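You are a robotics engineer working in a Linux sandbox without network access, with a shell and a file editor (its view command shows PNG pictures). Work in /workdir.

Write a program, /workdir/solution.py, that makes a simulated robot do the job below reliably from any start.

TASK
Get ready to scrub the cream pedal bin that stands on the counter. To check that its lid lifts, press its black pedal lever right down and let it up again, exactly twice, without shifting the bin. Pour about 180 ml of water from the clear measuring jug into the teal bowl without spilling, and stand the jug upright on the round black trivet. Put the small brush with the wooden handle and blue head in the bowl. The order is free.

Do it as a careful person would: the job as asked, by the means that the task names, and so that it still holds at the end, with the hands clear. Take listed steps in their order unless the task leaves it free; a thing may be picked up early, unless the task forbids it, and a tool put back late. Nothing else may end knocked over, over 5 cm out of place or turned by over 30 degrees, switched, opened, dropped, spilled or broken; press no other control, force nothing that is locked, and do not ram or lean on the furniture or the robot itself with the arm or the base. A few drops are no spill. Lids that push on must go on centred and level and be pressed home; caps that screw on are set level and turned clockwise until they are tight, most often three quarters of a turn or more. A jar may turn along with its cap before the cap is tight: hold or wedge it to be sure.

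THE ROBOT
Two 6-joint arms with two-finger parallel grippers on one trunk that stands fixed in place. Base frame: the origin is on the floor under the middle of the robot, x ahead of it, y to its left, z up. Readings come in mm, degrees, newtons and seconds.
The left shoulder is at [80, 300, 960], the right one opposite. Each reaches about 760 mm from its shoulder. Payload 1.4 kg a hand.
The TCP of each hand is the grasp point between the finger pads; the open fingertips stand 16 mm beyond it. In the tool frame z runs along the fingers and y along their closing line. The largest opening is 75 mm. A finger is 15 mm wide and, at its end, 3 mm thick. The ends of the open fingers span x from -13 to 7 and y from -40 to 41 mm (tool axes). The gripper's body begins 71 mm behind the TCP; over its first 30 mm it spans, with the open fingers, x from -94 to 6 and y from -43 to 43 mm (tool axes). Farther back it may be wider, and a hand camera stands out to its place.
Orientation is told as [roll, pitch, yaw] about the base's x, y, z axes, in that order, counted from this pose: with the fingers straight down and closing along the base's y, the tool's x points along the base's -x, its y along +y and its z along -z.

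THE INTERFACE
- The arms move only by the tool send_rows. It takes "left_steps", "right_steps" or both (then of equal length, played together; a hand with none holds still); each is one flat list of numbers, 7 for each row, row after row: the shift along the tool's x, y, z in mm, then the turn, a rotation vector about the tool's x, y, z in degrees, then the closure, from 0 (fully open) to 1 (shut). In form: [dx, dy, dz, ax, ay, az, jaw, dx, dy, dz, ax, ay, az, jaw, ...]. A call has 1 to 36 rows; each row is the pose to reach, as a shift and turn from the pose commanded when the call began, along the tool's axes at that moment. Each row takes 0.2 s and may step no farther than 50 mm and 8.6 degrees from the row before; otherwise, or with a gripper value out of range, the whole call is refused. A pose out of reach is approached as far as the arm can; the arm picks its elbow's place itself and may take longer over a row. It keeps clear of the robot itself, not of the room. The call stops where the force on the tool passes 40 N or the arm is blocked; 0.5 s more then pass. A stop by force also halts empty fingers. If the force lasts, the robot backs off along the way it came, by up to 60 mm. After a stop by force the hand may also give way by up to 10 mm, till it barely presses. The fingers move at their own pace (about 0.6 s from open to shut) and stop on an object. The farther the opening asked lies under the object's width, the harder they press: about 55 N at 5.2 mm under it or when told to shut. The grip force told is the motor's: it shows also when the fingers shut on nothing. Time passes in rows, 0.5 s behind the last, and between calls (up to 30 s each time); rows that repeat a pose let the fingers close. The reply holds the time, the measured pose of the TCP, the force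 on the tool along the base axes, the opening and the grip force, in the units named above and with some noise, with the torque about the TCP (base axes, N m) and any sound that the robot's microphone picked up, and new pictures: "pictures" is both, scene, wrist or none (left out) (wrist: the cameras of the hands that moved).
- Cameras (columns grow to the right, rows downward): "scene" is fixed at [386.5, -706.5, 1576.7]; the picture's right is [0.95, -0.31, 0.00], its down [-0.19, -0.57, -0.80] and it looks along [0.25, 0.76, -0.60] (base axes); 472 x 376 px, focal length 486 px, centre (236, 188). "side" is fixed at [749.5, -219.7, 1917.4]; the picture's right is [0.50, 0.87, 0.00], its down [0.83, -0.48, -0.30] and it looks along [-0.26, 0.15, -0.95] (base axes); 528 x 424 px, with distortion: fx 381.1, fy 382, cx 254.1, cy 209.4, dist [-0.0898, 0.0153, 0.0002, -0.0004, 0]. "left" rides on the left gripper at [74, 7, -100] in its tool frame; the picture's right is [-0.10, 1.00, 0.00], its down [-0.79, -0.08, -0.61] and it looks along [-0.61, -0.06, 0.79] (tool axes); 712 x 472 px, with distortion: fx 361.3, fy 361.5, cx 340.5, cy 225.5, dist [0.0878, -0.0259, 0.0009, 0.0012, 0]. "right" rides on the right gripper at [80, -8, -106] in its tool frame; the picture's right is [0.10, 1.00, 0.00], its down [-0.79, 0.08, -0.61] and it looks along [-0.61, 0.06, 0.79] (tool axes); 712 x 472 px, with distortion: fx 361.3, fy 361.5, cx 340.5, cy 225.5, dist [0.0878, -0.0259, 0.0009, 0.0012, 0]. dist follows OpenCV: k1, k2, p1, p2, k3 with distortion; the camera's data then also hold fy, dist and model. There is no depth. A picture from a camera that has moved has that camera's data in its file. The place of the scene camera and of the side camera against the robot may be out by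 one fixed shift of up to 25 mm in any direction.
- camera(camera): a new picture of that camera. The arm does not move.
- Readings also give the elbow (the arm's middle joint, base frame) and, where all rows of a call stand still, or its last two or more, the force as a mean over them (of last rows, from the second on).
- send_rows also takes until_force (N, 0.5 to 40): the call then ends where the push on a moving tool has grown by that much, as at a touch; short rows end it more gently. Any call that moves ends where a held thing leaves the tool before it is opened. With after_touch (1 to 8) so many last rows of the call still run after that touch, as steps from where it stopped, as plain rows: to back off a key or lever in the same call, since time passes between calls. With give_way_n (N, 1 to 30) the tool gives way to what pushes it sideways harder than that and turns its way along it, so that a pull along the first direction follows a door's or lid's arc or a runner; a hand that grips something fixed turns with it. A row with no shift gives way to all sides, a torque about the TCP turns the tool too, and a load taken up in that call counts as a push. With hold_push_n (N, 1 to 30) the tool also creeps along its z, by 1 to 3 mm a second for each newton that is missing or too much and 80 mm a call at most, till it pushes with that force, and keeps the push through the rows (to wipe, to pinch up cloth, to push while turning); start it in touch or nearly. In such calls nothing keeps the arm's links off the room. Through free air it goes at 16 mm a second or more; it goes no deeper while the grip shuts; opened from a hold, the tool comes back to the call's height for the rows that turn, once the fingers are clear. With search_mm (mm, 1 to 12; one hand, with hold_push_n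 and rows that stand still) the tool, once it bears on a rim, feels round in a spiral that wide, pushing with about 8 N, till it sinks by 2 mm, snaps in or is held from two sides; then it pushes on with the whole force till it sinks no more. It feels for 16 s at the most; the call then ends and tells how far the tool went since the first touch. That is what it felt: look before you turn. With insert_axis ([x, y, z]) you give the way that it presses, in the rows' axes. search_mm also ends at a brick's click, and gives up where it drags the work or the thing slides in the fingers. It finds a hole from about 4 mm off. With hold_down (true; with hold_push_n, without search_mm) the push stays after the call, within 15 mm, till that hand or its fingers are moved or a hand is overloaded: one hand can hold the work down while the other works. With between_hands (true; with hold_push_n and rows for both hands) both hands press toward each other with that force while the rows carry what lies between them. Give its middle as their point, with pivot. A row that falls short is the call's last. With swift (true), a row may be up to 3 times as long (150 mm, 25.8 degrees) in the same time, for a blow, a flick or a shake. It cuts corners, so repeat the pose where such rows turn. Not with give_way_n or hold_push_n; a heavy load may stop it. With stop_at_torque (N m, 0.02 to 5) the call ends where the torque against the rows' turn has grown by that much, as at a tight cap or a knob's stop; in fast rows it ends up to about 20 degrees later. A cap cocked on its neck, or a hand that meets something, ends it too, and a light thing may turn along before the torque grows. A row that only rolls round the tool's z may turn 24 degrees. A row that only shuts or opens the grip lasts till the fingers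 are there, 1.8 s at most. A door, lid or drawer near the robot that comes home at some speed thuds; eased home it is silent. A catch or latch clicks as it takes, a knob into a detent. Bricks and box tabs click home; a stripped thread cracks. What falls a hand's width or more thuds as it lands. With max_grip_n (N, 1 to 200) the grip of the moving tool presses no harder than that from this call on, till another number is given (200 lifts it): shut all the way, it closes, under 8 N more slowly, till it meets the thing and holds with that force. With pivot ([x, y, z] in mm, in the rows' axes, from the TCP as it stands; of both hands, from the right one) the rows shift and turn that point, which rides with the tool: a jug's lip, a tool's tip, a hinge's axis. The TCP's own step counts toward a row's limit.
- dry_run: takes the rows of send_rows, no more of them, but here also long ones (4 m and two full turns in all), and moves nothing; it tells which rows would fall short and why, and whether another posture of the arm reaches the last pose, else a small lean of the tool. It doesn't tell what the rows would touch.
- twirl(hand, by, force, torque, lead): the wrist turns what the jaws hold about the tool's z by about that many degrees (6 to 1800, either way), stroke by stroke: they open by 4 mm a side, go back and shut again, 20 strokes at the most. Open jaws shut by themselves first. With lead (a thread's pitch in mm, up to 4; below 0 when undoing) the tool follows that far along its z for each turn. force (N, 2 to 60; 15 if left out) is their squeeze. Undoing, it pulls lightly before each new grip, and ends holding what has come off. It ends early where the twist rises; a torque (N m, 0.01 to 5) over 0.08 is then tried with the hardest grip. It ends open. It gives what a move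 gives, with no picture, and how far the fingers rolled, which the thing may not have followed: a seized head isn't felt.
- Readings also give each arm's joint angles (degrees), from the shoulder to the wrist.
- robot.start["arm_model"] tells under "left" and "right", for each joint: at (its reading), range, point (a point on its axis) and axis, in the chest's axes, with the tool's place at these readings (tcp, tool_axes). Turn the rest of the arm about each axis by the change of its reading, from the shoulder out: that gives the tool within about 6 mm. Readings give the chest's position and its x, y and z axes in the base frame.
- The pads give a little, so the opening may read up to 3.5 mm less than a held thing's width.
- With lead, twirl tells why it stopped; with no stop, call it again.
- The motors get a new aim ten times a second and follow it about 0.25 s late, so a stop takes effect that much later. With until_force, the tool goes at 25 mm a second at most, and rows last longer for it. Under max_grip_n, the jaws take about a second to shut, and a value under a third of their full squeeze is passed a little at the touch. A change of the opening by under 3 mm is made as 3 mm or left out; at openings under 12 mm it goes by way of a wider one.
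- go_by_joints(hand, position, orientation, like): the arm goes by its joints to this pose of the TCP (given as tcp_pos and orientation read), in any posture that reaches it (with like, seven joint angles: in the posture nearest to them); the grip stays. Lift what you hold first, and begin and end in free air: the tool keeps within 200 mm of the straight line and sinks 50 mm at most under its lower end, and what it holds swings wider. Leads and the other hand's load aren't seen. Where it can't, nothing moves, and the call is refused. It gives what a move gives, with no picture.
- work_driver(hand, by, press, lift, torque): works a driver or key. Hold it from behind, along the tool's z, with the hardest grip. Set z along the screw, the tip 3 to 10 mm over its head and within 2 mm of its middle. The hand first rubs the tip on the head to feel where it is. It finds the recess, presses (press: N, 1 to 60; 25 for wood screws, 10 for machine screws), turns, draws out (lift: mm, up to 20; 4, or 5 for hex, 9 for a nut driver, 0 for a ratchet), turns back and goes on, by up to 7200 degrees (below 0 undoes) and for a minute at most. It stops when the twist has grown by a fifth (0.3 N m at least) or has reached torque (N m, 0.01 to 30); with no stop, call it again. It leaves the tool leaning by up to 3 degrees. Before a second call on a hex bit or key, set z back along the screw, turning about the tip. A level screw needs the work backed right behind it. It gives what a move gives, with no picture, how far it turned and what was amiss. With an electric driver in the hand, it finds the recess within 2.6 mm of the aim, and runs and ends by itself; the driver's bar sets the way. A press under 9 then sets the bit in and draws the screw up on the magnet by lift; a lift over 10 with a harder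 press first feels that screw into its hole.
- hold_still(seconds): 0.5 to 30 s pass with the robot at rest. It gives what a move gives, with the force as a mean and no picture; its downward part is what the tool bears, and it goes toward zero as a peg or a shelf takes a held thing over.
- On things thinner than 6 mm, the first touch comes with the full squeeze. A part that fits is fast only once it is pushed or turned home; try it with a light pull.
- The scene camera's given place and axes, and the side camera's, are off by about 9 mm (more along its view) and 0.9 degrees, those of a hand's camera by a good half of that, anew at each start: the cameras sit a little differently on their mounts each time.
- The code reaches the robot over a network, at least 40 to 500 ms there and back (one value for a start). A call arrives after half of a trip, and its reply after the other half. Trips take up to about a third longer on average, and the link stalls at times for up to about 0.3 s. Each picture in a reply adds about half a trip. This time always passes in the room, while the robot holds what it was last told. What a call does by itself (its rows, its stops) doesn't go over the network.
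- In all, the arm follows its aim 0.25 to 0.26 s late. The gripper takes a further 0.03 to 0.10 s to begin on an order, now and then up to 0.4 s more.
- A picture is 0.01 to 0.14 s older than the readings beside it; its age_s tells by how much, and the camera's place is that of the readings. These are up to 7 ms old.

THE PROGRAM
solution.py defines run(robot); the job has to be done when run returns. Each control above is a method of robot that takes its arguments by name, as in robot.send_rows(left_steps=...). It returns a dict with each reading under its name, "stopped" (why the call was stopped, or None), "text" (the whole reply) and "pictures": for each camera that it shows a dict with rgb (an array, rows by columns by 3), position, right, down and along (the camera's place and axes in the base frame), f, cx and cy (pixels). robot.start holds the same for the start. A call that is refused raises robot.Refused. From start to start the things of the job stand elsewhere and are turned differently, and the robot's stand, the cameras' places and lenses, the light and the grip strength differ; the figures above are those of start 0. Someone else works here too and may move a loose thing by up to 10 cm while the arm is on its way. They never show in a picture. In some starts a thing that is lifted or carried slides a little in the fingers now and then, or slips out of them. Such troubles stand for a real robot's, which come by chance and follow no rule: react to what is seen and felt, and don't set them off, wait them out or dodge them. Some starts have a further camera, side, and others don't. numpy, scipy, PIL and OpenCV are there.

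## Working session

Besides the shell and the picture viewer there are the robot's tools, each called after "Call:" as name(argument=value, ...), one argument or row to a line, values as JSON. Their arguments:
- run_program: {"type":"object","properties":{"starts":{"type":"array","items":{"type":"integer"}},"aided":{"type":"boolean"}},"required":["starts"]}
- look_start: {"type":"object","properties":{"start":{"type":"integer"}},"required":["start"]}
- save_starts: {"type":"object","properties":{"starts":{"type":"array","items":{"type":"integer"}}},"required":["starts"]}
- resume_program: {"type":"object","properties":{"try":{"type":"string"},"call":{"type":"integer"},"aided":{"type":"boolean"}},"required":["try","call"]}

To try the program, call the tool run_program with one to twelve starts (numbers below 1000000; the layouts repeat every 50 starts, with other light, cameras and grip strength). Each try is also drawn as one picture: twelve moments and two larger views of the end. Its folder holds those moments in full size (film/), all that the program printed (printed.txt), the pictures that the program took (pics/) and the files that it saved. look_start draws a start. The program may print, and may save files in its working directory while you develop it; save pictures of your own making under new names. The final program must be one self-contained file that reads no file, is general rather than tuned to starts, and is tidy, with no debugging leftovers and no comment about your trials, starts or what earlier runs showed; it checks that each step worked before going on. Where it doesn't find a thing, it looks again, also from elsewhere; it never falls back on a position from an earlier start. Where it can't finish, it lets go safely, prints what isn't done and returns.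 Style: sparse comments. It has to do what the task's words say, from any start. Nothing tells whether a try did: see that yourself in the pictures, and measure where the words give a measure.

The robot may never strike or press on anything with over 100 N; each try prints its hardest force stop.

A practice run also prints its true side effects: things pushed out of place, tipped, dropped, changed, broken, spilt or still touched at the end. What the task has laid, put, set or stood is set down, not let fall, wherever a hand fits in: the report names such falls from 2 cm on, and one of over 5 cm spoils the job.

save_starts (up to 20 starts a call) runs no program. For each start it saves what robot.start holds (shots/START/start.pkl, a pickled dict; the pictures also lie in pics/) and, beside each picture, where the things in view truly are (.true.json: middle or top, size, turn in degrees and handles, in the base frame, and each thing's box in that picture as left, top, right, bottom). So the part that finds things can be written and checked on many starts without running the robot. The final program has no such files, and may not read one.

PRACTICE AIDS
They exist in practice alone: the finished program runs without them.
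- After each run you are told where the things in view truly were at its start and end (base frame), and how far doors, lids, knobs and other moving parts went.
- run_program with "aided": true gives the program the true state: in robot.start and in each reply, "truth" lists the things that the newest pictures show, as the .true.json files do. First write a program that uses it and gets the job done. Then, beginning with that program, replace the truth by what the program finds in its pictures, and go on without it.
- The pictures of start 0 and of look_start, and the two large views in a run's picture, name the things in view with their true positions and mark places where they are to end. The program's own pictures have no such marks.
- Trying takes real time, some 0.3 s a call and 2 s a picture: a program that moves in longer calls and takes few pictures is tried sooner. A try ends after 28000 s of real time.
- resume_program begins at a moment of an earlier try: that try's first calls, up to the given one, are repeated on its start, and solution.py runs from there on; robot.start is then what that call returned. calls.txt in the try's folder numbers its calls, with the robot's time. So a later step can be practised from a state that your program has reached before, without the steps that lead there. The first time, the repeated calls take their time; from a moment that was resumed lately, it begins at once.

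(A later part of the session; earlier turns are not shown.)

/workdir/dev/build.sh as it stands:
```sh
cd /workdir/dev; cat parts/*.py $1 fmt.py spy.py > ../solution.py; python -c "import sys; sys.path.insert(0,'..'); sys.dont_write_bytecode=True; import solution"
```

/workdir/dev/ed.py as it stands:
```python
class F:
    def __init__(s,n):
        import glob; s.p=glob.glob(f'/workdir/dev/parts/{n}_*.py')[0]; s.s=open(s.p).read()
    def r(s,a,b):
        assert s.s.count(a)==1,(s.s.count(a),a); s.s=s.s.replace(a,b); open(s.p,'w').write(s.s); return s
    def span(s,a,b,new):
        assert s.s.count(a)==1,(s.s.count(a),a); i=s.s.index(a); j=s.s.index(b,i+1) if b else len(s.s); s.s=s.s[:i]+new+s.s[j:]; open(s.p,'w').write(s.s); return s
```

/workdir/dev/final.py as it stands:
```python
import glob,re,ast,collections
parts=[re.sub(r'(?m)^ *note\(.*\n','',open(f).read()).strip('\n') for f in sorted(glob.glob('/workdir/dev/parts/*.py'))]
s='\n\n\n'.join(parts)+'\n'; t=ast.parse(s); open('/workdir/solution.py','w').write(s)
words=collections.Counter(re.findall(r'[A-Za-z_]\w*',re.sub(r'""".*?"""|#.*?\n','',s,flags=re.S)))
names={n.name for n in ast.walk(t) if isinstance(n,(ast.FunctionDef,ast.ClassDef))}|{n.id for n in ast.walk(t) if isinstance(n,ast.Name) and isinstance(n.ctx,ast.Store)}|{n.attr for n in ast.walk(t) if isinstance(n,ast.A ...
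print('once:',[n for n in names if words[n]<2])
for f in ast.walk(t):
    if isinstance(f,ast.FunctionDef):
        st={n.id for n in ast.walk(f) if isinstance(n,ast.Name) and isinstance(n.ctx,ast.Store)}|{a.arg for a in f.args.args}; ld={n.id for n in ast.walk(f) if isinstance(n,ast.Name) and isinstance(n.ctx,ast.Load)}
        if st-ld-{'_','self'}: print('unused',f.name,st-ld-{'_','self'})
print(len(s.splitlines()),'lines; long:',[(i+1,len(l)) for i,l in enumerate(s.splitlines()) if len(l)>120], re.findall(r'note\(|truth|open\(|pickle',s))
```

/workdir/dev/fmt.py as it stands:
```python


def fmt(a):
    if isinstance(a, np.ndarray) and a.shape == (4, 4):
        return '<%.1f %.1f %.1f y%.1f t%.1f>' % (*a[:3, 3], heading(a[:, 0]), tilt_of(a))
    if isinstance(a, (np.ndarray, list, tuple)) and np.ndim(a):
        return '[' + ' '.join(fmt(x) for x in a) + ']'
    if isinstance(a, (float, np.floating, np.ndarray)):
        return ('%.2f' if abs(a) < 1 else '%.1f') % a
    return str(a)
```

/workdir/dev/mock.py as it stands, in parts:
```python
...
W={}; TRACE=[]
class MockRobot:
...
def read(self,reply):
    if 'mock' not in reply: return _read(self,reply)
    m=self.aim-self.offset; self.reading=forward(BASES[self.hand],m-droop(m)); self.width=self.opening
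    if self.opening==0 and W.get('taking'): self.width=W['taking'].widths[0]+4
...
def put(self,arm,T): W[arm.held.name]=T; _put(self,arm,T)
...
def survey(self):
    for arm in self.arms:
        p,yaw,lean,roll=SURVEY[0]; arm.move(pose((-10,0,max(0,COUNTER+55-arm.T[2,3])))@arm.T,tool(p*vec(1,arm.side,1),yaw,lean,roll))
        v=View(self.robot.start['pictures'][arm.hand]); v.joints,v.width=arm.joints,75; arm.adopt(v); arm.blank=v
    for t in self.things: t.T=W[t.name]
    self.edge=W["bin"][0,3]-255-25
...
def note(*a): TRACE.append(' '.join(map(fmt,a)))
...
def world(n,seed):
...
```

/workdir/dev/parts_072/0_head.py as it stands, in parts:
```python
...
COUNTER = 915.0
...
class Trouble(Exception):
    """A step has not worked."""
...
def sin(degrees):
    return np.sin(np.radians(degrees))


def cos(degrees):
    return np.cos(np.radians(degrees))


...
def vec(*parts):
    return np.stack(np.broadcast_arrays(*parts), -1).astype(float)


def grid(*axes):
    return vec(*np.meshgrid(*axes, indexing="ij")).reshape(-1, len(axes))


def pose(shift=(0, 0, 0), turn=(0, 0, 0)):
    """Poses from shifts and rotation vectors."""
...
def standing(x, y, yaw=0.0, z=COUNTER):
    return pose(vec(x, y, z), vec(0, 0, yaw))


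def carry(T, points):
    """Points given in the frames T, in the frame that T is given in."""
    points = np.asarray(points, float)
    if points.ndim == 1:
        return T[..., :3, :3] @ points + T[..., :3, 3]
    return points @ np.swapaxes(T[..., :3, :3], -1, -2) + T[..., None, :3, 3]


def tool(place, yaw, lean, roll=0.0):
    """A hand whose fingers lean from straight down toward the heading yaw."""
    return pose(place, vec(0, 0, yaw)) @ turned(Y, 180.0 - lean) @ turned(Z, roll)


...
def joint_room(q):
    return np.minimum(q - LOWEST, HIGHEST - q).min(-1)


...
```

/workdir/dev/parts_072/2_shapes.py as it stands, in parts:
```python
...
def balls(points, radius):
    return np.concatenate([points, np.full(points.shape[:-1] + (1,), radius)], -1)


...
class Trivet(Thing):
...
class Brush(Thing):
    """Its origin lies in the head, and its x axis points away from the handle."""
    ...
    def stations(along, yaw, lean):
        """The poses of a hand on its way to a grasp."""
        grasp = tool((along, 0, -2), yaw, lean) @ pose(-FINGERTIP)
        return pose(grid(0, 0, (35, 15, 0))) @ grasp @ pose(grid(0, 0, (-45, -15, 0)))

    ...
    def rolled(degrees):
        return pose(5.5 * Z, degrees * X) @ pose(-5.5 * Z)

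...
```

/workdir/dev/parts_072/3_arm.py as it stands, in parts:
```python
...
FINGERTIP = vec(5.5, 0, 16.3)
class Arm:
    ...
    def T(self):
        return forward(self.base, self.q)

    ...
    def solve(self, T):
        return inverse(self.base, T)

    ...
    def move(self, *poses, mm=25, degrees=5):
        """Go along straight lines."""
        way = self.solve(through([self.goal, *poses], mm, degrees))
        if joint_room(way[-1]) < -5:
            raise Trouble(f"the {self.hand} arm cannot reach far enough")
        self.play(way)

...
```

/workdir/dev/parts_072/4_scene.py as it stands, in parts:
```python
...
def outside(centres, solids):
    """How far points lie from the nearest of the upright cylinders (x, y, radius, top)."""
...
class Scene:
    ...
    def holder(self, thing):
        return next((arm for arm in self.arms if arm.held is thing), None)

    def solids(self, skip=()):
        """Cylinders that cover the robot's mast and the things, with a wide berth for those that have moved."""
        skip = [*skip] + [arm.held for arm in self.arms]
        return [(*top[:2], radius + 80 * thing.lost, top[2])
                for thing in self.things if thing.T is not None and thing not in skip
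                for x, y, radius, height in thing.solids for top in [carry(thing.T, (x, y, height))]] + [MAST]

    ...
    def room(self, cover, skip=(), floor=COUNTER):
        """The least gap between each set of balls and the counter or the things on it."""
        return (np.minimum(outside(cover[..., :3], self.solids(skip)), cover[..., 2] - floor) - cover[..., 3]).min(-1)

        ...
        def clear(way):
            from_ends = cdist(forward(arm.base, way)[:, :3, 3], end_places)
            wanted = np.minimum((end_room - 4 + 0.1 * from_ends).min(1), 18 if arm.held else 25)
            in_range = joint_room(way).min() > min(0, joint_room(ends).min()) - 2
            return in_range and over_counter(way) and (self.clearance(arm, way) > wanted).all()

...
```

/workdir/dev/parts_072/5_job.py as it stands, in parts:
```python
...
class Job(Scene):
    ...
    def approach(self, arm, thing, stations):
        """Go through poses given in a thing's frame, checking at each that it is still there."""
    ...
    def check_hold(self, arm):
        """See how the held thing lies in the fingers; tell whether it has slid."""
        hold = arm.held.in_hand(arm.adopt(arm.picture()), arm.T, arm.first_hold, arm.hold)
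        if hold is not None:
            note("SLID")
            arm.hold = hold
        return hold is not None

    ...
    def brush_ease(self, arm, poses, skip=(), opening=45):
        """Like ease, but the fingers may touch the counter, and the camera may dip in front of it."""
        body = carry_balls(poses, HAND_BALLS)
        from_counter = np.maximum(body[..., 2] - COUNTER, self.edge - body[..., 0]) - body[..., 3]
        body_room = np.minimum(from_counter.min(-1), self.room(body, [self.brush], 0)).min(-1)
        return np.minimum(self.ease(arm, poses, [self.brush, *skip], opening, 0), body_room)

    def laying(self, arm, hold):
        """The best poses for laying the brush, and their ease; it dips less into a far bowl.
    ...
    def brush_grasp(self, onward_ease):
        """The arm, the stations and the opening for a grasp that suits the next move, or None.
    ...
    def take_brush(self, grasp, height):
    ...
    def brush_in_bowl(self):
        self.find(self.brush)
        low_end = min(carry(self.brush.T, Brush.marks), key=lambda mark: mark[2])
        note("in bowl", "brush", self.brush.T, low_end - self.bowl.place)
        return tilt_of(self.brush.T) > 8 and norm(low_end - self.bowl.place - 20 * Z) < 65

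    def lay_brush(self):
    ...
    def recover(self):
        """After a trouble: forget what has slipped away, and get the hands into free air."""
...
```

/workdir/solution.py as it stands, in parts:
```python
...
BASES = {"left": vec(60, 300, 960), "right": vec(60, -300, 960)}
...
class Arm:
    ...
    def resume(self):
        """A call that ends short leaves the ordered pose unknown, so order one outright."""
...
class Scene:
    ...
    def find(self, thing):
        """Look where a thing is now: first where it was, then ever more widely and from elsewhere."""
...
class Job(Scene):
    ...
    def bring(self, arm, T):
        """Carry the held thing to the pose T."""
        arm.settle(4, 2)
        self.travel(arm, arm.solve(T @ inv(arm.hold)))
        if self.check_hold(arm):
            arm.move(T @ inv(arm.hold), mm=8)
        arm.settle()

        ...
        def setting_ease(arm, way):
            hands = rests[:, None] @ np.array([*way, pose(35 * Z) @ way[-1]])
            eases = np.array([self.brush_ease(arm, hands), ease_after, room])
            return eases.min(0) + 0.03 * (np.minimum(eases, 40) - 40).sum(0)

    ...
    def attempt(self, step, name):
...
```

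Call:
run_program(
  starts=[942,905,924,949,927,939],
)

```text
start 942: the program ran to its end; ended at 593 s after 277 calls; force stops 0; side effects: none; picture: runs/072_start942/film.png
truly, at the start (base frame, mm): pedal middle [570.0, 250.0, 954.0], turned to -0.0 degrees (shut 0.0, open 6.0); measuring jug middle [730.0, -165.0, 987.0], turned -90.0 degrees; teal bowl middle [630.0, 30.0, 949.0], turned -90.0 degrees; trivet top [535.0, -296.0, 933.0], turned -7.0 degrees; pastry brush middle [539.0, -127.0, 921.0], turned 158.0 degrees; trivet middle [535.0, -296.0, 924.0], turned -7.0 degrees; pedal bin middle [720.0, 250.0, 1087.0], turned -90.0 degrees; mushroom gills middle [571.0, -524.0, 940.0], turned -90.0 degrees; mushroom gills middle [563.0, -534.0, 940.0], turned -90.0 degrees; mushroom gills middle [590.0, -521.0, 940.0], turned -90.0 degrees; mushroom gills middle [562.0, -556.0, 940.0], turned -90.0 degrees; front right burner knob middle [574.0, 620.0, 848.0], turned to 0.0 degrees (shut 0.0, open 190.0); mushroom gills middle [609.0, -524.0, 940.0], turned -90.0 degrees; mushroom gills middle [566.0, -572.0, 940.0], turned -90.0 degrees; portobello mushroom middle [590.0, -550.0, 933.0], turned -90.0 degrees; mushroom stem middle [590.0, -550.0, 951.0], turned -90.0 degrees
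truly, at the end (base frame, mm): pedal middle [570.0, 250.0, 954.0], turned to -0.0 degrees (shut 0.0, open 6.0); measuring jug middle [547.0, -314.0, 1005.0], turned -69.0 degrees; teal bowl middle [630.0, 30.0, 949.0], turned -90.0 degrees; trivet top [535.0, -296.0, 933.0], turned -7.0 degrees; pastry brush middle [603.0, -59.0, 921.0], turned 165.0 degrees; mushroom gills middle [563.0, -534.0, 940.0], turned -90.0 degrees; mushroom gills middle [562.0, -556.0, 940.0], turned -90.0 degrees; trivet middle [535.0, -296.0, 924.0], turned -7.0 degrees; mushroom gills middle [571.0, -524.0, 940.0], turned -90.0 degrees; mushroom gills middle [566.0, -572.0, 940.0], turned -90.0 degrees; mushroom gills middle [590.0, -521.0, 940.0], turned -90.0 degrees; mushroom stem middle [590.0, -550.0, 951.0], turned -90.0 degrees; mushroom gills middle [578.0, -578.0, 940.0], turned -90.0 degrees; portobello mushroom middle [590.0, -550.0, 933.0], turned -90.0 degrees; mushroom gills middle [609.0, -524.0, 940.0], turned -90.0 degrees; mushroom gills middle [602.0, -578.0, 940.0], turned -90.0 degrees
truly, parts that move: pedal turns from 0 (shut) to 6 (open) degrees: -0 at the start, -0 to 6.5 on the way, -0 at the end; front right burner knob turns from 0 (shut) to 190 (open) degrees: 0 at the start, 0 to 0 on the way, 0 at the end; pedal bin lid turns from 0 (shut) to 94 (open) degrees: -0 at the start, -0 to -0 on the way, -0 at the end; top kitchen unit drawer slides from 0 (shut) to 635 (open) mm: 0 at the start, 0 to 0 on the way, 0 at the end; second kitchen unit drawer slides from 0 (shut) to 635 (open) mm: 0 at the start, 0 to 0 on the way, 0 at the end
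About 178 ml are poured; the bowl's waterline reads 176 ml.
Not done: putting the brush in the bowl (the brush is out of reach)

start 905: the program ran to its end; ended at 505 s after 232 calls; force stops 0; side effects: none; picture: runs/072_start905/film.png
truly, at the start (base frame, mm): pedal middle [570.0, 250.0, 954.0], turned to -0.0 degrees (shut 0.0, open 6.0); measuring jug middle [735.0, -267.0, 987.0], turned 97.0 degrees; teal bowl middle [630.0, 30.0, 949.0], turned -90.0 degrees; trivet top [560.0, -190.0, 933.0], turned -90.0 degrees; pastry brush middle [550.0, -48.0, 921.0], turned 0.0 degrees; trivet middle [560.0, -190.0, 924.0], turned -90.0 degrees; pedal bin middle [720.0, 250.0, 1087.0], turned -90.0 degrees; mushroom gills middle [571.0, -524.0, 940.0], turned -90.0 degrees; mushroom gills middle [563.0, -534.0, 940.0], turned -90.0 degrees; mushroom gills middle [590.0, -521.0, 940.0], turned -90.0 degrees; mushroom gills middle [562.0, -556.0, 940.0], turned -90.0 degrees; mushroom gills middle [609.0, -524.0, 940.0], turned -90.0 degrees; mushroom gills middle [566.0, -572.0, 940.0], turned -90.0 degrees; portobello mushroom middle [590.0, -550.0, 933.0], turned -90.0 degrees; mushroom stem middle [590.0, -550.0, 951.0], turned -90.0 degrees; mushroom gills middle [617.0, -534.0, 940.0], turned -90.0 degrees
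truly, at the end (base frame, mm): pedal middle [570.0, 250.0, 954.0], turned to -0.0 degrees (shut 0.0, open 6.0); measuring jug middle [553.0, -188.0, 1005.0], turned 140.0 degrees; teal bowl middle [630.0, 30.0, 949.0], turned -91.0 degrees; trivet top [560.0, -190.0, 933.0], turned -90.0 degrees; pastry brush middle [590.0, 56.0, 977.0], turned -28.0 degrees; mushroom gills middle [563.0, -534.0, 940.0], turned -90.0 degrees; mushroom gills middle [562.0, -556.0, 940.0], turned -90.0 degrees; mushroom gills middle [571.0, -524.0, 940.0], turned -90.0 degrees; mushroom gills middle [566.0, -572.0, 940.0], turned -90.0 degrees; mushroom gills middle [590.0, -521.0, 940.0], turned -90.0 degrees; mushroom stem middle [590.0, -550.0, 951.0], turned -90.0 degrees; mushroom gills middle [578.0, -578.0, 940.0], turned -90.0 degrees; portobello mushroom middle [590.0, -550.0, 933.0], turned -90.0 degrees; mushroom gills middle [609.0, -524.0, 940.0], turned -90.0 degrees; mushroom gills middle [602.0, -578.0, 940.0], turned -90.0 degrees; mushroom gills middle [617.0, -534.0, 940.0], turned -90.0 degrees
truly, parts that move: pedal turns from 0 (shut) to 6 (open) degrees: -0 at the start, -0 to 6.5 on the way, -0 at the end; pedal bin lid turns from 0 (shut) to 94 (open) degrees: -0 at the start, -0 to -0 on the way, -0 at the end; top kitchen unit drawer slides from 0 (shut) to 635 (open) mm: 0 at the start, 0 to 0 on the way, 0 at the end; second kitchen unit drawer slides from 0 (shut) to 635 (open) mm: 0 at the start, 0 to 0 on the way, 0 at the end
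About 182 ml are poured; the bowl's waterline reads 176 ml.

start 924: the program ran to its end; ended at 376 s after 178 calls; force stops 0; side effects: none; picture: runs/072_start924/film.png
truly, at the start (base frame, mm): pedal middle [520.0, 200.0, 954.0], turned to -0.0 degrees (shut 0.0, open 6.0); measuring jug middle [680.0, -215.0, 987.0], turned -90.0 degrees; teal bowl middle [580.0, -20.0, 949.0], turned -90.0 degrees; trivet top [500.0, -306.0, 933.0], turned -170.0 degrees; pastry brush middle [452.0, -22.0, 921.0], turned -83.0 degrees; trivet middle [500.0, -306.0, 924.0], turned -170.0 degrees; front right burner knob middle [524.0, 570.0, 848.0], turned to 0.0 degrees (shut 0.0, open 190.0); mushroom gills middle [521.0, -574.0, 940.0], turned -90.0 degrees; mushroom gills middle [513.0, -584.0, 940.0], turned -90.0 degrees; mushroom gills middle [540.0, -571.0, 940.0], turned -90.0 degrees; mushroom gills middle [512.0, -606.0, 940.0], turned -90.0 degrees; mushroom gills middle [559.0, -574.0, 940.0], turned -90.0 degrees; portobello mushroom middle [540.0, -600.0, 933.0], turned -90.0 degrees; mushroom stem middle [540.0, -600.0, 951.0], turned -90.0 degrees; mushroom gills middle [516.0, -622.0, 940.0], turned -90.0 degrees; mushroom gills middle [567.0, -584.0, 940.0], turned -90.0 degrees
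truly, at the end (base frame, mm): pedal middle [520.0, 200.0, 954.0], turned to -0.0 degrees (shut 0.0, open 6.0); measuring jug middle [519.0, -319.0, 1005.0], turned -58.0 degrees; teal bowl middle [580.0, -20.0, 949.0], turned -90.0 degrees; trivet top [500.0, -306.0, 933.0], turned -170.0 degrees; pastry brush middle [539.0, 2.0, 976.0], turned -30.0 degrees; trivet middle [500.0, -306.0, 924.0], turned -170.0 degrees; mushroom gills middle [513.0, -584.0, 940.0], turned -90.0 degrees; mushroom gills middle [521.0, -574.0, 940.0], turned -90.0 degrees; mushroom gills middle [512.0, -606.0, 940.0], turned -90.0 degrees; mushroom gills middle [540.0, -571.0, 940.0], turned -90.0 degrees; mushroom gills middle [516.0, -622.0, 940.0], turned -90.0 degrees; mushroom stem middle [540.0, -600.0, 951.0], turned -90.0 degrees; mushroom gills middle [559.0, -574.0, 940.0], turned -90.0 degrees; portobello mushroom middle [540.0, -600.0, 933.0], turned -90.0 degrees; mushroom gills middle [528.0, -628.0, 940.0], turned -90.0 degrees; mushroom gills middle [567.0, -584.0, 940.0], turned -90.0 degrees
truly, parts that move: pedal turns from 0 (shut) to 6 (open) degrees: -0 at the start, -0 to 6.5 on the way, -0 at the end; front right burner knob turns from 0 (shut) to 190 (open) degrees: 0 at the start, 0 to 0 on the way, 0 at the end; left pot cupboard door turns from 0 (shut) to 108 (open) degrees: 0 at the start, 0 to 0 on the way, 0 at the end; pedal bin lid turns from 0 (shut) to 94 (open) degrees: -0 at the start, -0 to -0 on the way, -0 at the end; top kitchen unit drawer slides from 0 (shut) to 635 (open) mm: 0 at the start, 0 to 0 on the way, 0 at the end; second kitchen unit drawer slides from 0 (shut) to 635 (open) mm: 0 at the start, 0 to 0 on the way, 0 at the end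; back right burner knob turns from 0 (shut) to 190 (open) degrees: 0 at the start, 0 to 0 on the way, 0 at the end
About 179 ml are poured; the bowl's waterline reads 184 ml.

start 949: the program ran to its end; ended at 464 s after 188 calls; force stops 0; side effects: none; picture: runs/072_start949/film.png
truly, at the start (base frame, mm): pedal middle [570.0, 250.0, 954.0], turned to -0.0 degrees (shut 0.0, open 6.0); measuring jug middle [748.0, -247.0, 987.0], turned -88.0 degrees; teal bowl middle [630.0, 30.0, 949.0], turned -90.0 degrees; trivet top [560.0, -190.0, 933.0], turned -90.0 degrees; pastry brush middle [550.0, -48.0, 921.0], turned 0.0 degrees; trivet middle [560.0, -190.0, 924.0], turned -90.0 degrees; pedal bin middle [720.0, 250.0, 1087.0], turned -90.0 degrees; mushroom gills middle [571.0, -524.0, 940.0], turned -90.0 degrees; mushroom gills middle [563.0, -534.0, 940.0], turned -90.0 degrees; mushroom gills middle [590.0, -521.0, 940.0], turned -90.0 degrees; mushroom gills middle [562.0, -556.0, 940.0], turned -90.0 degrees; front right burner knob middle [574.0, 620.0, 848.0], turned to 0.0 degrees (shut 0.0, open 190.0); mushroom gills middle [609.0, -524.0, 940.0], turned -90.0 degrees; mushroom gills middle [566.0, -572.0, 940.0], turned -90.0 degrees; portobello mushroom middle [590.0, -550.0, 933.0], turned -90.0 degrees; mushroom stem middle [590.0, -550.0, 951.0], turned -90.0 degrees
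truly, at the end (base frame, mm): pedal middle [570.0, 250.0, 954.0], turned to -0.0 degrees (shut 0.0, open 6.0); measuring jug middle [572.0, -205.0, 1005.0], turned -71.0 degrees; teal bowl middle [630.0, 30.0, 949.0], turned -90.0 degrees; trivet top [560.0, -190.0, 933.0], turned -90.0 degrees; pastry brush middle [591.0, 54.0, 977.0], turned -30.0 degrees; mushroom gills middle [563.0, -534.0, 940.0], turned -90.0 degrees; mushroom gills middle [562.0, -556.0, 940.0], turned -90.0 degrees; mushroom gills middle [571.0, -524.0, 940.0], turned -90.0 degrees; mushroom gills middle [566.0, -572.0, 940.0], turned -90.0 degrees; mushroom gills middle [590.0, -521.0, 940.0], turned -90.0 degrees; mushroom stem middle [590.0, -550.0, 951.0], turned -90.0 degrees; mushroom gills middle [578.0, -578.0, 940.0], turned -90.0 degrees; portobello mushroom middle [590.0, -550.0, 933.0], turned -90.0 degrees; mushroom gills middle [609.0, -524.0, 940.0], turned -90.0 degrees; mushroom gills middle [602.0, -578.0, 940.0], turned -90.0 degrees; mushroom gills middle [617.0, -534.0, 940.0], turned -90.0 degrees
truly, parts that move: pedal turns from 0 (shut) to 6 (open) degrees: -0 at the start, -0 to 6.5 on the way, -0 at the end; front right burner knob turns from 0 (shut) to 190 (open) degrees: 0 at the start, 0 to 0 on the way, 0 at the end; pedal bin lid turns from 0 (shut) to 94 (open) degrees: -0 at the start, -0 to -0 on the way, -0 at the end; top kitchen unit drawer slides from 0 (shut) to 635 (open) mm: 0 at the start, 0 to 0 on the way, 0 at the end; second kitchen unit drawer slides from 0 (shut) to 635 (open) mm: 0 at the start, 0 to 0 on the way, 0 at the end
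About 182 ml are poured; the bowl's waterline reads 182 ml.

start 927: the program ran to its end; ended at 360 s after 138 calls; force stops 0; side effects: none; picture: runs/072_start927/film.png
truly, at the start (base frame, mm): pedal middle [420.0, 200.0, 954.0], turned to -0.0 degrees (shut 0.0, open 6.0); measuring jug middle [580.0, -215.0, 987.0], turned -90.0 degrees; teal bowl middle [480.0, -20.0, 949.0], turned -90.0 degrees; trivet top [397.0, -240.0, 933.0], turned -2.0 degrees; pastry brush middle [400.0, -98.0, 921.0], turned 0.0 degrees; mushroom gills middle [413.0, -584.0, 940.0], turned -90.0 degrees; mushroom gills middle [421.0, -574.0, 940.0], turned -90.0 degrees; mushroom gills middle [412.0, -606.0, 940.0], turned -90.0 degrees; mushroom gills middle [440.0, -571.0, 940.0], turned -90.0 degrees; mushroom gills middle [416.0, -622.0, 940.0], turned -90.0 degrees; mushroom stem middle [440.0, -600.0, 951.0], turned -90.0 degrees; mushroom gills middle [459.0, -574.0, 940.0], turned -90.0 degrees; portobello mushroom middle [440.0, -600.0, 933.0], turned -90.0 degrees; mushroom gills middle [428.0, -628.0, 940.0], turned -90.0 degrees; mushroom gills middle [467.0, -584.0, 940.0], turned -90.0 degrees; pedal bin middle [570.0, 200.0, 1087.0], turned -90.0 degrees
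truly, at the end (base frame, mm): pedal middle [420.0, 200.0, 954.0], turned to -0.0 degrees (shut 0.0, open 6.0); measuring jug middle [416.0, -251.0, 1005.0], turned -42.0 degrees; teal bowl middle [480.0, -20.0, 949.0], turned -90.0 degrees; trivet top [397.0, -240.0, 933.0], turned -2.0 degrees; pastry brush middle [446.0, 10.0, 977.0], turned -41.0 degrees; mushroom gills middle [413.0, -584.0, 940.0], turned -90.0 degrees; mushroom gills middle [421.0, -574.0, 940.0], turned -90.0 degrees; mushroom gills middle [412.0, -606.0, 940.0], turned -90.0 degrees; mushroom gills middle [440.0, -571.0, 940.0], turned -90.0 degrees; mushroom stem middle [440.0, -600.0, 951.0], turned -90.0 degrees; mushroom gills middle [416.0, -622.0, 940.0], turned -90.0 degrees; mushroom gills middle [459.0, -574.0, 940.0], turned -90.0 degrees; portobello mushroom middle [440.0, -600.0, 933.0], turned -90.0 degrees; trivet middle [397.0, -240.0, 924.0], turned -2.0 degrees; mushroom gills middle [428.0, -628.0, 940.0], turned -90.0 degrees; mushroom gills middle [467.0, -584.0, 940.0], turned -90.0 degrees
truly, parts that move: pedal turns from 0 (shut) to 6 (open) degrees: -0 at the start, -0 to 6.5 on the way, -0 at the end; pedal bin lid turns from 0 (shut) to 94 (open) degrees: -0 at the start, -0 to -0 on the way, -0 at the end; front right burner knob turns from 0 (shut) to 190 (open) degrees: 0 at the start, 0 to 0 on the way, 0 at the end; top kitchen unit drawer slides from 0 (shut) to 635 (open) mm: 0 at the start, 0 to 0 on the way, 0 at the end; second kitchen unit drawer slides from 0 (shut) to 635 (open) mm: 0 at the start, 0 to 0 on the way, 0 at the end; kitchen timer dial turns from 0 (shut) to 355 (open) degrees: 0 at the start, 0 to 0 on the way, 0 at the end; back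 right burner knob turns from 0 (shut) to 190 (open) degrees: 0 at the start, 0 to 0 on the way, 0 at the end
About 182 ml are poured; the bowl's waterline reads 183 ml.

start 939: the program ran to its end; ended at 406 s after 196 calls; force stops 0; side effects: none; picture: runs/072_start939/film.png
truly, at the start (base frame, mm): pedal middle [570.0, 150.0, 954.0], turned to -0.0 degrees (shut 0.0, open 6.0); measuring jug middle [740.0, -257.0, 987.0], turned -93.0 degrees; teal bowl middle [630.0, -70.0, 949.0], turned -90.0 degrees; trivet top [529.0, -313.0, 933.0], turned -180.0 degrees; pastry brush middle [550.0, -148.0, 921.0], turned 0.0 degrees; trivet middle [529.0, -313.0, 924.0], turned -180.0 degrees; front right burner knob middle [574.0, 520.0, 848.0], turned to 0.0 degrees (shut 0.0, open 190.0); back right burner knob middle [574.0, 620.0, 848.0], turned to 0.0 degrees (shut 0.0, open 190.0); pedal bin middle [720.0, 150.0, 1087.0], turned -90.0 degrees; mushroom gills middle [571.0, -624.0, 940.0], turned -90.0 degrees; mushroom gills middle [563.0, -634.0, 940.0], turned -90.0 degrees; mushroom gills middle [590.0, -621.0, 940.0], turned -90.0 degrees; top kitchen unit drawer middle [788.0, 144.0, 790.0], slid to 0.0 (shut 0.0, open 635.0); left pot cupboard door middle [517.0, -384.0, 518.0], turned to 0.0 degrees (shut 0.0, open 108.0); mushroom gills middle [609.0, -624.0, 940.0], turned -90.0 degrees
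truly, at the end (base frame, mm): pedal middle [570.0, 150.0, 954.0], turned to -0.0 degrees (shut 0.0, open 6.0); measuring jug middle [544.0, -333.0, 1005.0], turned -73.0 degrees; teal bowl middle [630.0, -70.0, 949.0], turned -90.0 degrees; trivet top [529.0, -313.0, 933.0], turned -180.0 degrees; pastry brush middle [588.0, -85.0, 977.0], turned 20.0 degrees; trivet middle [529.0, -313.0, 924.0], turned -180.0 degrees; mushroom gills middle [563.0, -634.0, 940.0], turned -90.0 degrees; mushroom gills middle [571.0, -624.0, 940.0], turned -90.0 degrees; mushroom gills middle [562.0, -656.0, 940.0], turned -90.0 degrees; mushroom gills middle [590.0, -621.0, 940.0], turned -90.0 degrees; front right burner knob middle [574.0, 520.0, 848.0], turned to 0.0 degrees (shut 0.0, open 190.0); mushroom gills middle [566.0, -672.0, 940.0], turned -90.0 degrees; mushroom stem middle [590.0, -650.0, 951.0], turned -90.0 degrees; mushroom gills middle [609.0, -624.0, 940.0], turned -90.0 degrees; portobello mushroom middle [590.0, -650.0, 933.0], turned -90.0 degrees; mushroom gills middle [578.0, -678.0, 940.0], turned -90.0 degrees
truly, parts that move: pedal turns from 0 (shut) to 6 (open) degrees: -0 at the start, -0 to 6.5 on the way, -0 at the end; front right burner knob turns from 0 (shut) to 190 (open) degrees: 0 at the start, 0 to 0 on the way, 0 at the end; back right burner knob turns from 0 (shut) to 190 (open) degrees: 0 at the start, 0 to 0 on the way, 0 at the end; top kitchen unit drawer slides from 0 (shut) to 635 (open) mm: 0 at the start, 0 to 0 on the way, 0 at the end; left pot cupboard door turns from 0 (shut) to 108 (open) degrees: 0 at the start, 0 to 0 on the way, 0 at the end; pedal bin lid turns from 0 (shut) to 94 (open) degrees: -0 at the start,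 -0 to -0 on the way, -0 at the end; second kitchen unit drawer slides from 0 (shut) to 635 (open) mm: 0 at the start, 0 to 0 on the way, 0 at the end
About 180 ml are poured; the bowl's waterline reads 174 ml.
```

```bash
cd /workdir; python - <<'E'
import glob,cv2,numpy as np
d='runs/072_start942'
P=[p for p in sorted(glob.glob(d+'/pics/*.png')) if not p.split('/')[-1].startswith('000')]
ims=[]
for p in P[34:46]:
    im=cv2.resize(cv2.imread(p)[::-1,::-1],(320,212),interpolation=cv2.INTER_AREA); im=(255*(im/255)**.8).astype(np.uint8); cv2.putText(im,p.split('/')[-1][:-4],(3,14),0,.5,(0,255,255),1); ims.append(im)
cv2.imwrite('view/s942.png',np.vstack([np.hstack(ims[i:i+4]) for i in range(0,12,4)]))
C=[l.split() for l in open(d+'/calls.txt') if l[0].isdigit()]
print(len(P),''.join(c[3][0] for c in C)[120:])
E
```

```text
79 gggggggghshhssscsssscsccsssssscscscscscscscscsscscsssssscssgsssscscscscscscsssscsscsssscscscscscscssscscscscsscscscscsscscscscsscscscscsscscscscsscscscscssss
```

View /workdir/view/s942.png

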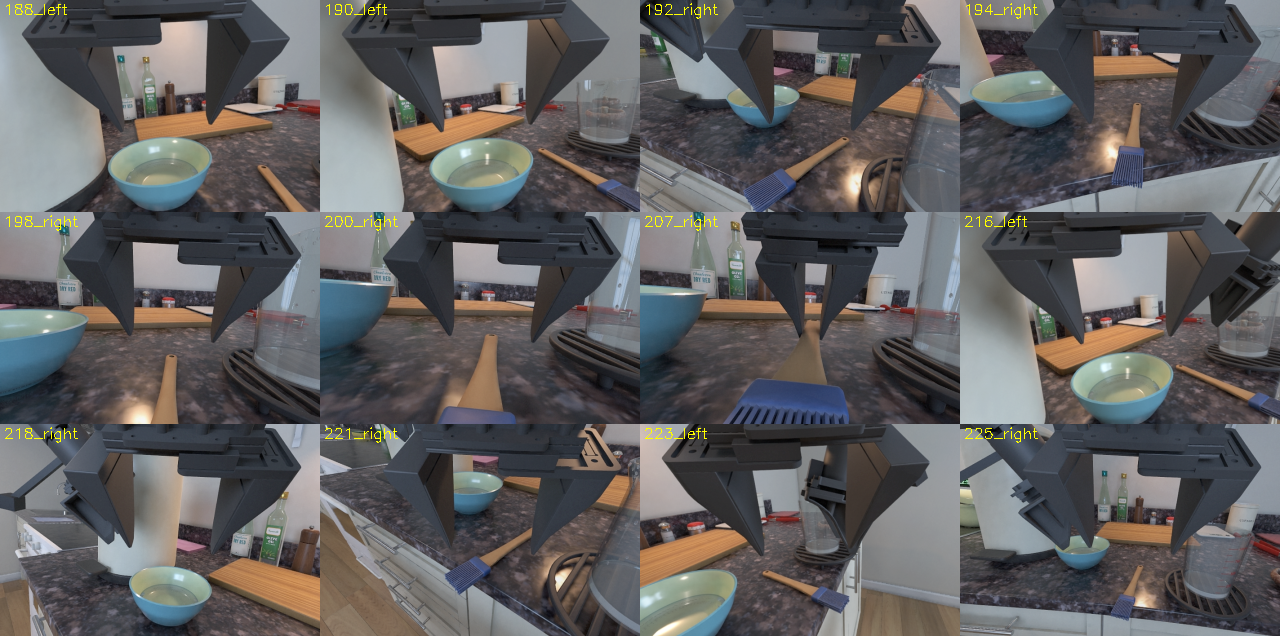

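```bash
cd /workdir && python - <<'E'
import glob,cv2,numpy as np
d='runs/072_start942'
P=[p for p in sorted(glob.glob(d+'/pics/*.png')) if not p.split('/')[-1].startswith('000')]
ims=[]
for p in P[46:54]:
    im=cv2.resize(cv2.imread(p)[::-1,::-1],(300,199),interpolation=cv2.INTER_AREA); im=(255*(im/255)**.8).astype(np.uint8); cv2.putText(im,p.split('/')[-1][:-4],(3,14),0,.5,(0,255,255),1); ims.append(im)
cv2.imwrite('view/s942b.png',np.vstack([np.hstack(ims[i:i+4]) for i in range(0,8,4)]))
E
cat > dev/t96.py <<'E'
import sys
A=sys.argv; sys.argv=['x']; __name__='m'
exec(open('/workdir/dev/mock.py').read())
def setup(n,brush=None,bowl=None):
    world(n,0); job=Job(MockRobot(n)); job.survey()
    job.jug.T=standing(W['trivet'][0,3]+9,W['trivet'][1,3],110,Trivet.TOP)
    if brush is not None: job.brush.T=standing(*brush)@pose(74*X)
    return job
if len(A)<2:
  job=setup(42,(603,-59,165)); R=[]
  for (along,yaw,lean),aside,arm in product(grid((-135,-115,-90,-65,-50),180,range(20,51,5)),(0,-12,12,-24,24),job.arms):
    st=job.brush.T@Brush.rolled(aside)@Brush.stations(along,yaw,lean); q=arm.solve(st)
    R.append((round(float(job.brush_ease(arm,st,opening=30)),1),arm.hand,along,lean,aside,joint_room(q).round(),job.room(arm.balls(q,30),[job.brush],0).round()))
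  for r in sorted(R,key=lambda r:-r[0])[:14]: print(*r)
E
python dev/t96.py
```

```text
-1.7 right -115.0 35.0 -24 [20. 17. 15.] [25. 10. -2.]
-1.9 right -50.0 50.0 -24 [63. 61. 59.] [37. 12. -2.]
-2.1 right -50.0 45.0 -24 [58. 56. 54.] [36. 11. -2.]
-2.3 right -50.0 40.0 -24 [51. 50. 49.] [36. 11. -2.]
-2.6 right -50.0 35.0 -24 [44. 43. 42.] [36. 11. -3.]
-2.9 right -135.0 40.0 -24 [23. 19. 16.] [27. 14. -3.]
-2.9 right -50.0 30.0 -24 [35. 35. 34.] [35. 10. -3.]
-2.9 left -50.0 50.0 -12 [14. 15. 16.] [25.  6. -3.]
-2.9 right -50.0 50.0 -12 [49. 48. 48.] [25.  6. -3.]
-3.1 right -50.0 25.0 -24 [24. 25. 25.] [35. 10. -3.]
-3.1 right -50.0 45.0 -12 [41. 41. 41.] [24.  6. -3.]
-3.3 right -135.0 35.0 -24 [ 8.  3. -2.] [29. 17.  0.]
-3.3 right -50.0 40.0 -12 [32. 33. 34.] [24.  5. -3.]
-3.4 right -50.0 20.0 -24 [ 8. 12. 13.] [34.  9. -3.]
```

View /workdir/view/s942b.png

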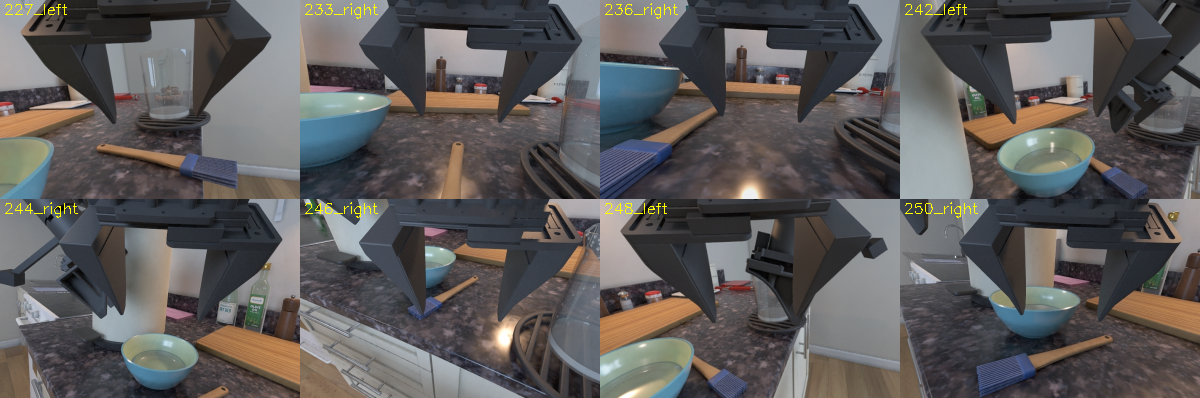

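```bash
cd /workdir && python - <<'E'
import sys; sys.path.insert(0,'dev')
from ed import F
f=F(5)
f.r("for opening, asides, least in ((45, [0], 0), (30, [0, -12, 12], -4)):","for opening, asides, least in Brush.TIERS:")
F(2).r('''range(0, 46, 5))]
''','''range(0, 46, 5))]
    TIERS = ((45, [0], 0), (30, [0, -12, 12], -4))
''')
E
cat > dev/mock6.py <<'E'
import sys
A=sys.argv; sys.argv=['x','y']; B=A
exec(open('/workdir/dev/t96.py').read()); A=B
C=dict(jug=Jug,bowl=Bowl,trivet=Trivet,brush=Brush,bin=Bin)
sol=lambda k,T:np.array([(*carry(T,(x,y,0))[:2],rad) for x,y,rad,h in C[k].solids])
if len(A)>3: exec(A[3])
for n in eval(A[2]):
  bad=[]
  for seed in eval(A[1]):
    r=np.random.default_rng(seed); job=setup(n); W['jug']=job.jug.T; b=W['bowl'][:3,3]
    oth=np.concatenate([sol(k,W[k])*(vec(1,1,.65) if k=='bowl' else 1) for k in C if k!='brush'])
    for i in range(9999):
        a=r.uniform(0,360); d=r.uniform(50,100)*vec(cos(a),sin(a),0); T=pose(d)@W['brush']@pose(Brush.MIDDLE,r.uniform(-8,8)*Z)@pose(-Brush.MIDDLE); s=sol('brush',T)
        if (cdist(s[:,:2],oth[:,:2])-s[:,2:]-oth[:,2]).min()>0 and (s[:,0]-s[:,2]).min()>b[0]-205: W['brush']=job.brush.T=T; break
    TRACE.clear(); e=''
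    for k in range(3):
        try: job.lay_brush(); e=''; break
        except Trouble as t:
            e=str(t); job.recover()
            if 'brush is out' in e: break
    if e: bad.append(f"{seed}:{d[0]:.0f},{d[1]:.0f}"+('' if 'brush is out' in e else e)+'*'*sum(l.startswith('turn') for l in TRACE))
  print(n,len(bad),*bad,flush=True)
E
time (python dev/mock6.py "range(30)" "[42,45,3,30]" > /tmp/m1.txt & python dev/mock6.py "range(30)" "[42,45,3,30]" "Brush.TIERS+=((28,[-24,24,-34,34],-5),)" > /tmp/m2.txt; wait); cat /tmp/m1.txt; echo; cat /tmp/m2.txt
```

```text
42 2 11:52,54the right arm cannot reach far enough** 18:85,49
45 0
3 0
30 0

42 2 11:52,54the right arm cannot reach far enough** 18:85,49the right arm cannot reach far enough**
45 0
3 0
30 0
real	7m49.160s
user	13m13.707s
sys	0m2.694s
```

```bash
cd /workdir && python - <<'E'
import sys; sys.path.insert(0,'dev')
from ed import F
f=F(5)
f.r("for opening, asides, least in Brush.TIERS:","for opening, asides, least in ((45, [0], 0), (30, [0, -12, 12], -4), (28, [-24, 24], -8)):")
f.r("        rest = rests[setting_ease(arm, stations).argmax()]\n","        rest = rests[setting_ease(arm, inv(stations[-1] @ arm.hold) @ stations).argmax()]\n")
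f.span('        note("turn", rest,','        self.bring(arm, pose(35','        note("turn", rest, self.edge)\n')
F(2).r('''    TIERS = ((45, [0], 0), (30, [0, -12, 12], -4))
''','')
E
cat > dev/e23.py <<'E'


def run(robot):
    start = robot.hold_still(seconds=0.5)
    start["pictures"] = {h: robot.camera(camera=h)["pictures"][h] for h in BASES}
    robot.start = start
    job = Job(robot)
    for arm in job.arms:
        arm.resume()
    if job.attempt(job.survey, "any of the job"):
        job.jug.floor = Trivet.TOP
        job.attempt(lambda: job.find(job.jug), "jug")
        job.attempt(job.lay_brush, "putting the brush in the bowl")
    job.attempt(job.finish, "clearing the hands")
E
(python dev/mock6.py "[11]" "[42]" & python dev/mock6.py "[18]" "[42]"; wait); sh dev/build.sh e23.py; tail -2 runs/072_start942/calls.txt
```

```text
42 0
42 0
276 588.3 s send_rows
277 592.6 s send_rows
```

Call:
resume_program(
  try="072_start942",
  call=277,
  aided=true,
)

```text
start 942: the program ran to its end; ended at 1039 s after 178 calls; force stops 0; side effects: none; picture: runs/073_start942/film.png
truly, at the start (base frame, mm): pedal middle [570.0, 250.0, 954.0], turned to -0.0 degrees (shut 0.0, open 6.0); measuring jug middle [730.0, -165.0, 987.0], turned -90.0 degrees; teal bowl middle [630.0, 30.0, 949.0], turned -90.0 degrees; trivet top [535.0, -296.0, 933.0], turned -7.0 degrees; pastry brush middle [539.0, -127.0, 921.0], turned 158.0 degrees; trivet middle [535.0, -296.0, 924.0], turned -7.0 degrees; pedal bin middle [720.0, 250.0, 1087.0], turned -90.0 degrees; mushroom gills middle [571.0, -524.0, 940.0], turned -90.0 degrees; mushroom gills middle [563.0, -534.0, 940.0], turned -90.0 degrees; mushroom gills middle [590.0, -521.0, 940.0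], turned -90.0 degrees; mushroom gills middle [562.0, -556.0, 940.0], turned -90.0 degrees; front right burner knob middle [574.0, 620.0, 848.0], turned to 0.0 degrees (shut 0.0, open 190.0); mushroom gills middle [609.0, -524.0, 940.0], turned -90.0 degrees; mushroom gills middle [566.0, -572.0, 940.0], turned -90.0 degrees; portobello mushroom middle [590.0, -550.0, 933.0], turned -90.0 degrees; mushroom stem middle [590.0, -550.0, 951.0], turned -90.0 degrees
truly, at the end (base frame, mm): pedal middle [570.0, 250.0, 954.0], turned to -0.0 degrees (shut 0.0, open 6.0); measuring jug middle [547.0, -314.0, 1005.0], turned -69.0 degrees; teal bowl middle [630.0, 41.0, 949.0], turned -88.0 degrees; trivet top [535.0, -296.0, 933.0], turned -7.0 degrees; pastry brush middle [616.0, -32.0, 921.0], turned 170.0 degrees; mushroom gills middle [563.0, -534.0, 940.0], turned -90.0 degrees; trivet middle [535.0, -296.0, 924.0], turned -7.0 degrees; mushroom gills middle [562.0, -556.0, 940.0], turned -90.0 degrees; mushroom gills middle [571.0, -524.0, 940.0], turned -90.0 degrees; mushroom gills middle [566.0, -572.0, 940.0], turned -90.0 degrees; mushroom gills middle [590.0, -521.0, 940.0], turned -90.0 degrees; mushroom stem middle [590.0, -550.0, 951.0], turned -90.0 degrees; mushroom gills middle [578.0, -578.0, 940.0], turned -90.0 degrees; portobello mushroom middle [590.0, -550.0, 933.0], turned -90.0 degrees; mushroom gills middle [609.0, -524.0, 940.0], turned -90.0 degrees; mushroom gills middle [602.0, -578.0, 940.0], turned -90.0 degrees
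truly, parts that move: pedal turns from 0 (shut) to 6 (open) degrees: -0 at the start, -0 to 6.5 on the way, -0 at the end; front right burner knob turns from 0 (shut) to 190 (open) degrees: 0 at the start, 0 to 0 on the way, 0 at the end; pedal bin lid turns from 0 (shut) to 94 (open) degrees: -0 at the start, -0 to -0 on the way, -0 at the end; top kitchen unit drawer slides from 0 (shut) to 635 (open) mm: 0 at the start, 0 to 0 on the way, 0 at the end; second kitchen unit drawer slides from 0 (shut) to 635 (open) mm: 0 at the start, 0 to 0 on the way, 0 at the end
Not done: putting the brush in the bowl (the brush is out of reach)
```

```bash
cd /workdir; sed -n '/STEP putting/,$p' runs/073_start942/notes.txt | grep "take_brush\|confirm\|TROUBLE\| hold \|gripped\| lift\| turn\|find brush" | cut -c1-150 | head -26
```

```text
73/31 find brush <520.9 -40.4 913.9 y165.3 t0.0> 0.36 [0.30 0.36 0.50 0.30] TRUE<532 -40 916 y165 t0>
73/31 take_brush right 28 0.53 -135.0 41.6 0.41 -0.91 
77/32 confirm brush <519.2 -38.3 913.7 y164.7 t0.0> 0.32 2.8 [0.00 0.33 0.50 0.43] TRUE<532 -40 916 y165 t0>
83/33 confirm brush <520.3 -37.1 913.3 y164.2 t0.0> 0.30 1.2 [0.00 0.34 0.46 0.38] TRUE<532 -40 916 y165 t0>
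94/33 gripped brush 0.00 <-135.3 -0.1 16.3 y-16.8 t136.7> TRUE<543 -18 916 y166 t0>
95/33 TROUBLE the fingers missed the brush 
106/37 find brush <531.8 -18.5 913.9 y169.5 t0.0> 0.38 [0.26 0.34 0.56 0.35] TRUE<543 -19 916 y170 t0>
110/39 find brush <532.4 -18.2 913.4 y169.5 t0.0> 0.37 [0.28 0.34 0.55 0.32] TRUE<543 -19 916 y170 t0>
110/39 TROUBLE the brush is out of reach 
119/43 find brush <532.4 -18.1 913.4 y169.5 t0.0> 0.36 [0.30 0.34 0.54 0.27] TRUE<543 -19 916 y170 t0>
119/43 TROUBLE the brush is out of reach 
129/47 find brush <532.6 -17.5 913.1 y169.2 t0.0> 0.38 [0.27 0.35 0.55 0.36] TRUE<543 -19 916 y170 t0>
129/47 TROUBLE the brush is out of reach 
138/51 find brush <532.8 -17.4 912.8 y169.2 t0.0> 0.39 [0.27 0.35 0.56 0.39] TRUE<543 -19 916 y170 t0>
138/51 TROUBLE the brush is out of reach 
147/55 find brush <532.6 -17.3 913.0 y169.1 t0.0> 0.37 [0.27 0.35 0.52 0.36] TRUE<543 -19 916 y170 t0>
147/55 TROUBLE the brush is out of reach 
156/59 find brush <532.5 -17.0 913.1 y169.0 t0.0> 0.38 [0.27 0.35 0.53 0.36] TRUE<543 -19 916 y170 t0>
156/59 TROUBLE the brush is out of reach 
165/63 find brush <532.4 -16.6 913.3 y168.7 t0.0> 0.37 [0.27 0.35 0.53 0.36] TRUE<543 -19 916 y170 t0>
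165/63 TROUBLE the brush is out of reach 
174/67 find brush <532.4 -17.4 913.3 y169.1 t0.0> 0.38 [0.27 0.35 0.54 0.34] TRUE<543 -19 916 y170 t0>
174/67 TROUBLE the brush is out of reach 
```

```bash
cd /workdir && python - <<'E'
import sys; sys.path.insert(0,'dev')
from ed import F
f=F(5)
f.r(", (28, [-24, 24], -8)):","):")
f.r('''    def take_brush(self, grasp, height):
        if grasp is None:
            raise Trouble("the brush is out of reach")
        arm, stations, opening = grasp
''','''    def take_brush(self, arm, stations, opening, height):
''')
f.r('''        self.check_hold(arm)

    def turn_brush(self):
        """Set the brush down on a free spot, lying so that a hand can take it from there to the bowl."""
''','''        self.check_hold(arm)
        return arm

    def turn_brush(self):
        """Set the brush down so that a hand can take it from there to the bowl; tell whether that can be done."""
''')
f.r('''        self.take_brush(grasp, 35)
        arm, stations, _ = grasp
''','''        if not grasp:
            return False
        arm, stations, opening = grasp
        self.take_brush(arm, stations, opening, 35)
''')
f.r('''        self.put(arm, rest)
        self.find(self.brush)
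''','''        self.put(arm, rest)
        return True

    def nudge_brush(self):
        """With shut fingers, sweep an end of a hemmed-in brush toward free room."""
        brush, options = self.brush, []
        ends = ((12, 32), (-15, 32), (-150, 22), (-165, 22))
        for (along, beside), side, yaw, lean in product(ends, (1, -1), range(0, 360, 30), (25, 40)):
            tips = vec(along, side * vec(-beside, -beside, -beside, 60 - beside, 55 - beside), (70, 25, 1, 1, 70))
            stations = tool(tips, yaw, lean) @ pose(-FINGERTIP)
            places = carry(brush.T, tips[2:4])
            before, after = outside(places, self.solids([brush]))
            if after > before + 15 and places[1, 0] > self.edge + 25 and abs(places[:, 2] - COUNTER).max() < 6:
                for arm in self.arms:
                    ease = self.brush_ease(arm, brush.T @ stations, opening=0)
                    if ease >= 0:
                        options.append((min(ease, 15) + 0.2 * (after - before) - 5 * abs(sin(yaw)), arm, stations))
        if not options:
            raise Trouble("the brush is out of reach")
        _, arm, stations = max(options, key=lambda option: option[0])
        note("nudge", arm.hand, _, carry(stations[2], FINGERTIP), stations[2], self.brush_ease(arm, brush.T @ stations, opening=0))
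        arm.opening = 0
        self.approach(arm, brush, stations[:2])
        arm.move(*brush.T @ stations[2:], mm=3)
        arm.way_out, brush.handled = [], True

    def fetch_brush(self):
        """Take the brush, after shifting it on the counter if it lies badly."""
        for _ in range(4):
            grasp = self.brush_grasp(self.laying_ease)
            if grasp:
                return self.take_brush(*grasp, 95)
            if not self.turn_brush():
                self.nudge_brush()
            self.find(self.brush)
        raise Trouble("the brush is out of reach")
''')
f.span('''        if not self.holder(brush):
''','''        poses, ease = self.laying(arm, arm.hold)''','''        if not self.holder(brush) and self.brush_in_bowl():
            return
        arm = self.holder(brush) or self.fetch_brush()
''')
E
cat > dev/t97.py <<'E'
import sys
sys.argv=['x','y']
exec(open('/workdir/dev/t96.py').read())
for n,b in ((42,(603,-59,165)),(42,(616,-43,170)),(21,(623,-41,172)),(27,(456,-110,-173))):
    job=setup(n,b); W['brush']=job.brush.T; TRACE.clear()
    try: job.nudge_brush()
    except Trouble as t: print(t)
    print(n,b,[l for l in TRACE if l.startswith('nudge')])
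E
python dev/t97.py; python dev/mock.py "[42,0]" "[0]" | cut -c1-300; sh dev/build.sh e23.py
```

```text
42 (603, -59, 165) ['nudge right 21.0 [12.0 -32.0 1.0] <17.4 -28.9 17.0 y30.0 t140.0> 19.0']
42 (616, -43, 170) ['nudge right 14.0 [12.0 -32.0 1.0] <17.4 -28.9 17.0 y30.0 t140.0> 9.0']
21 (623, -41, 172) ['nudge right 7.5 [12.0 -32.0 1.0] <17.4 -28.9 17.0 y30.0 t140.0> 4.7']
the brush is out of reach
27 (456, -110, -173) []
```

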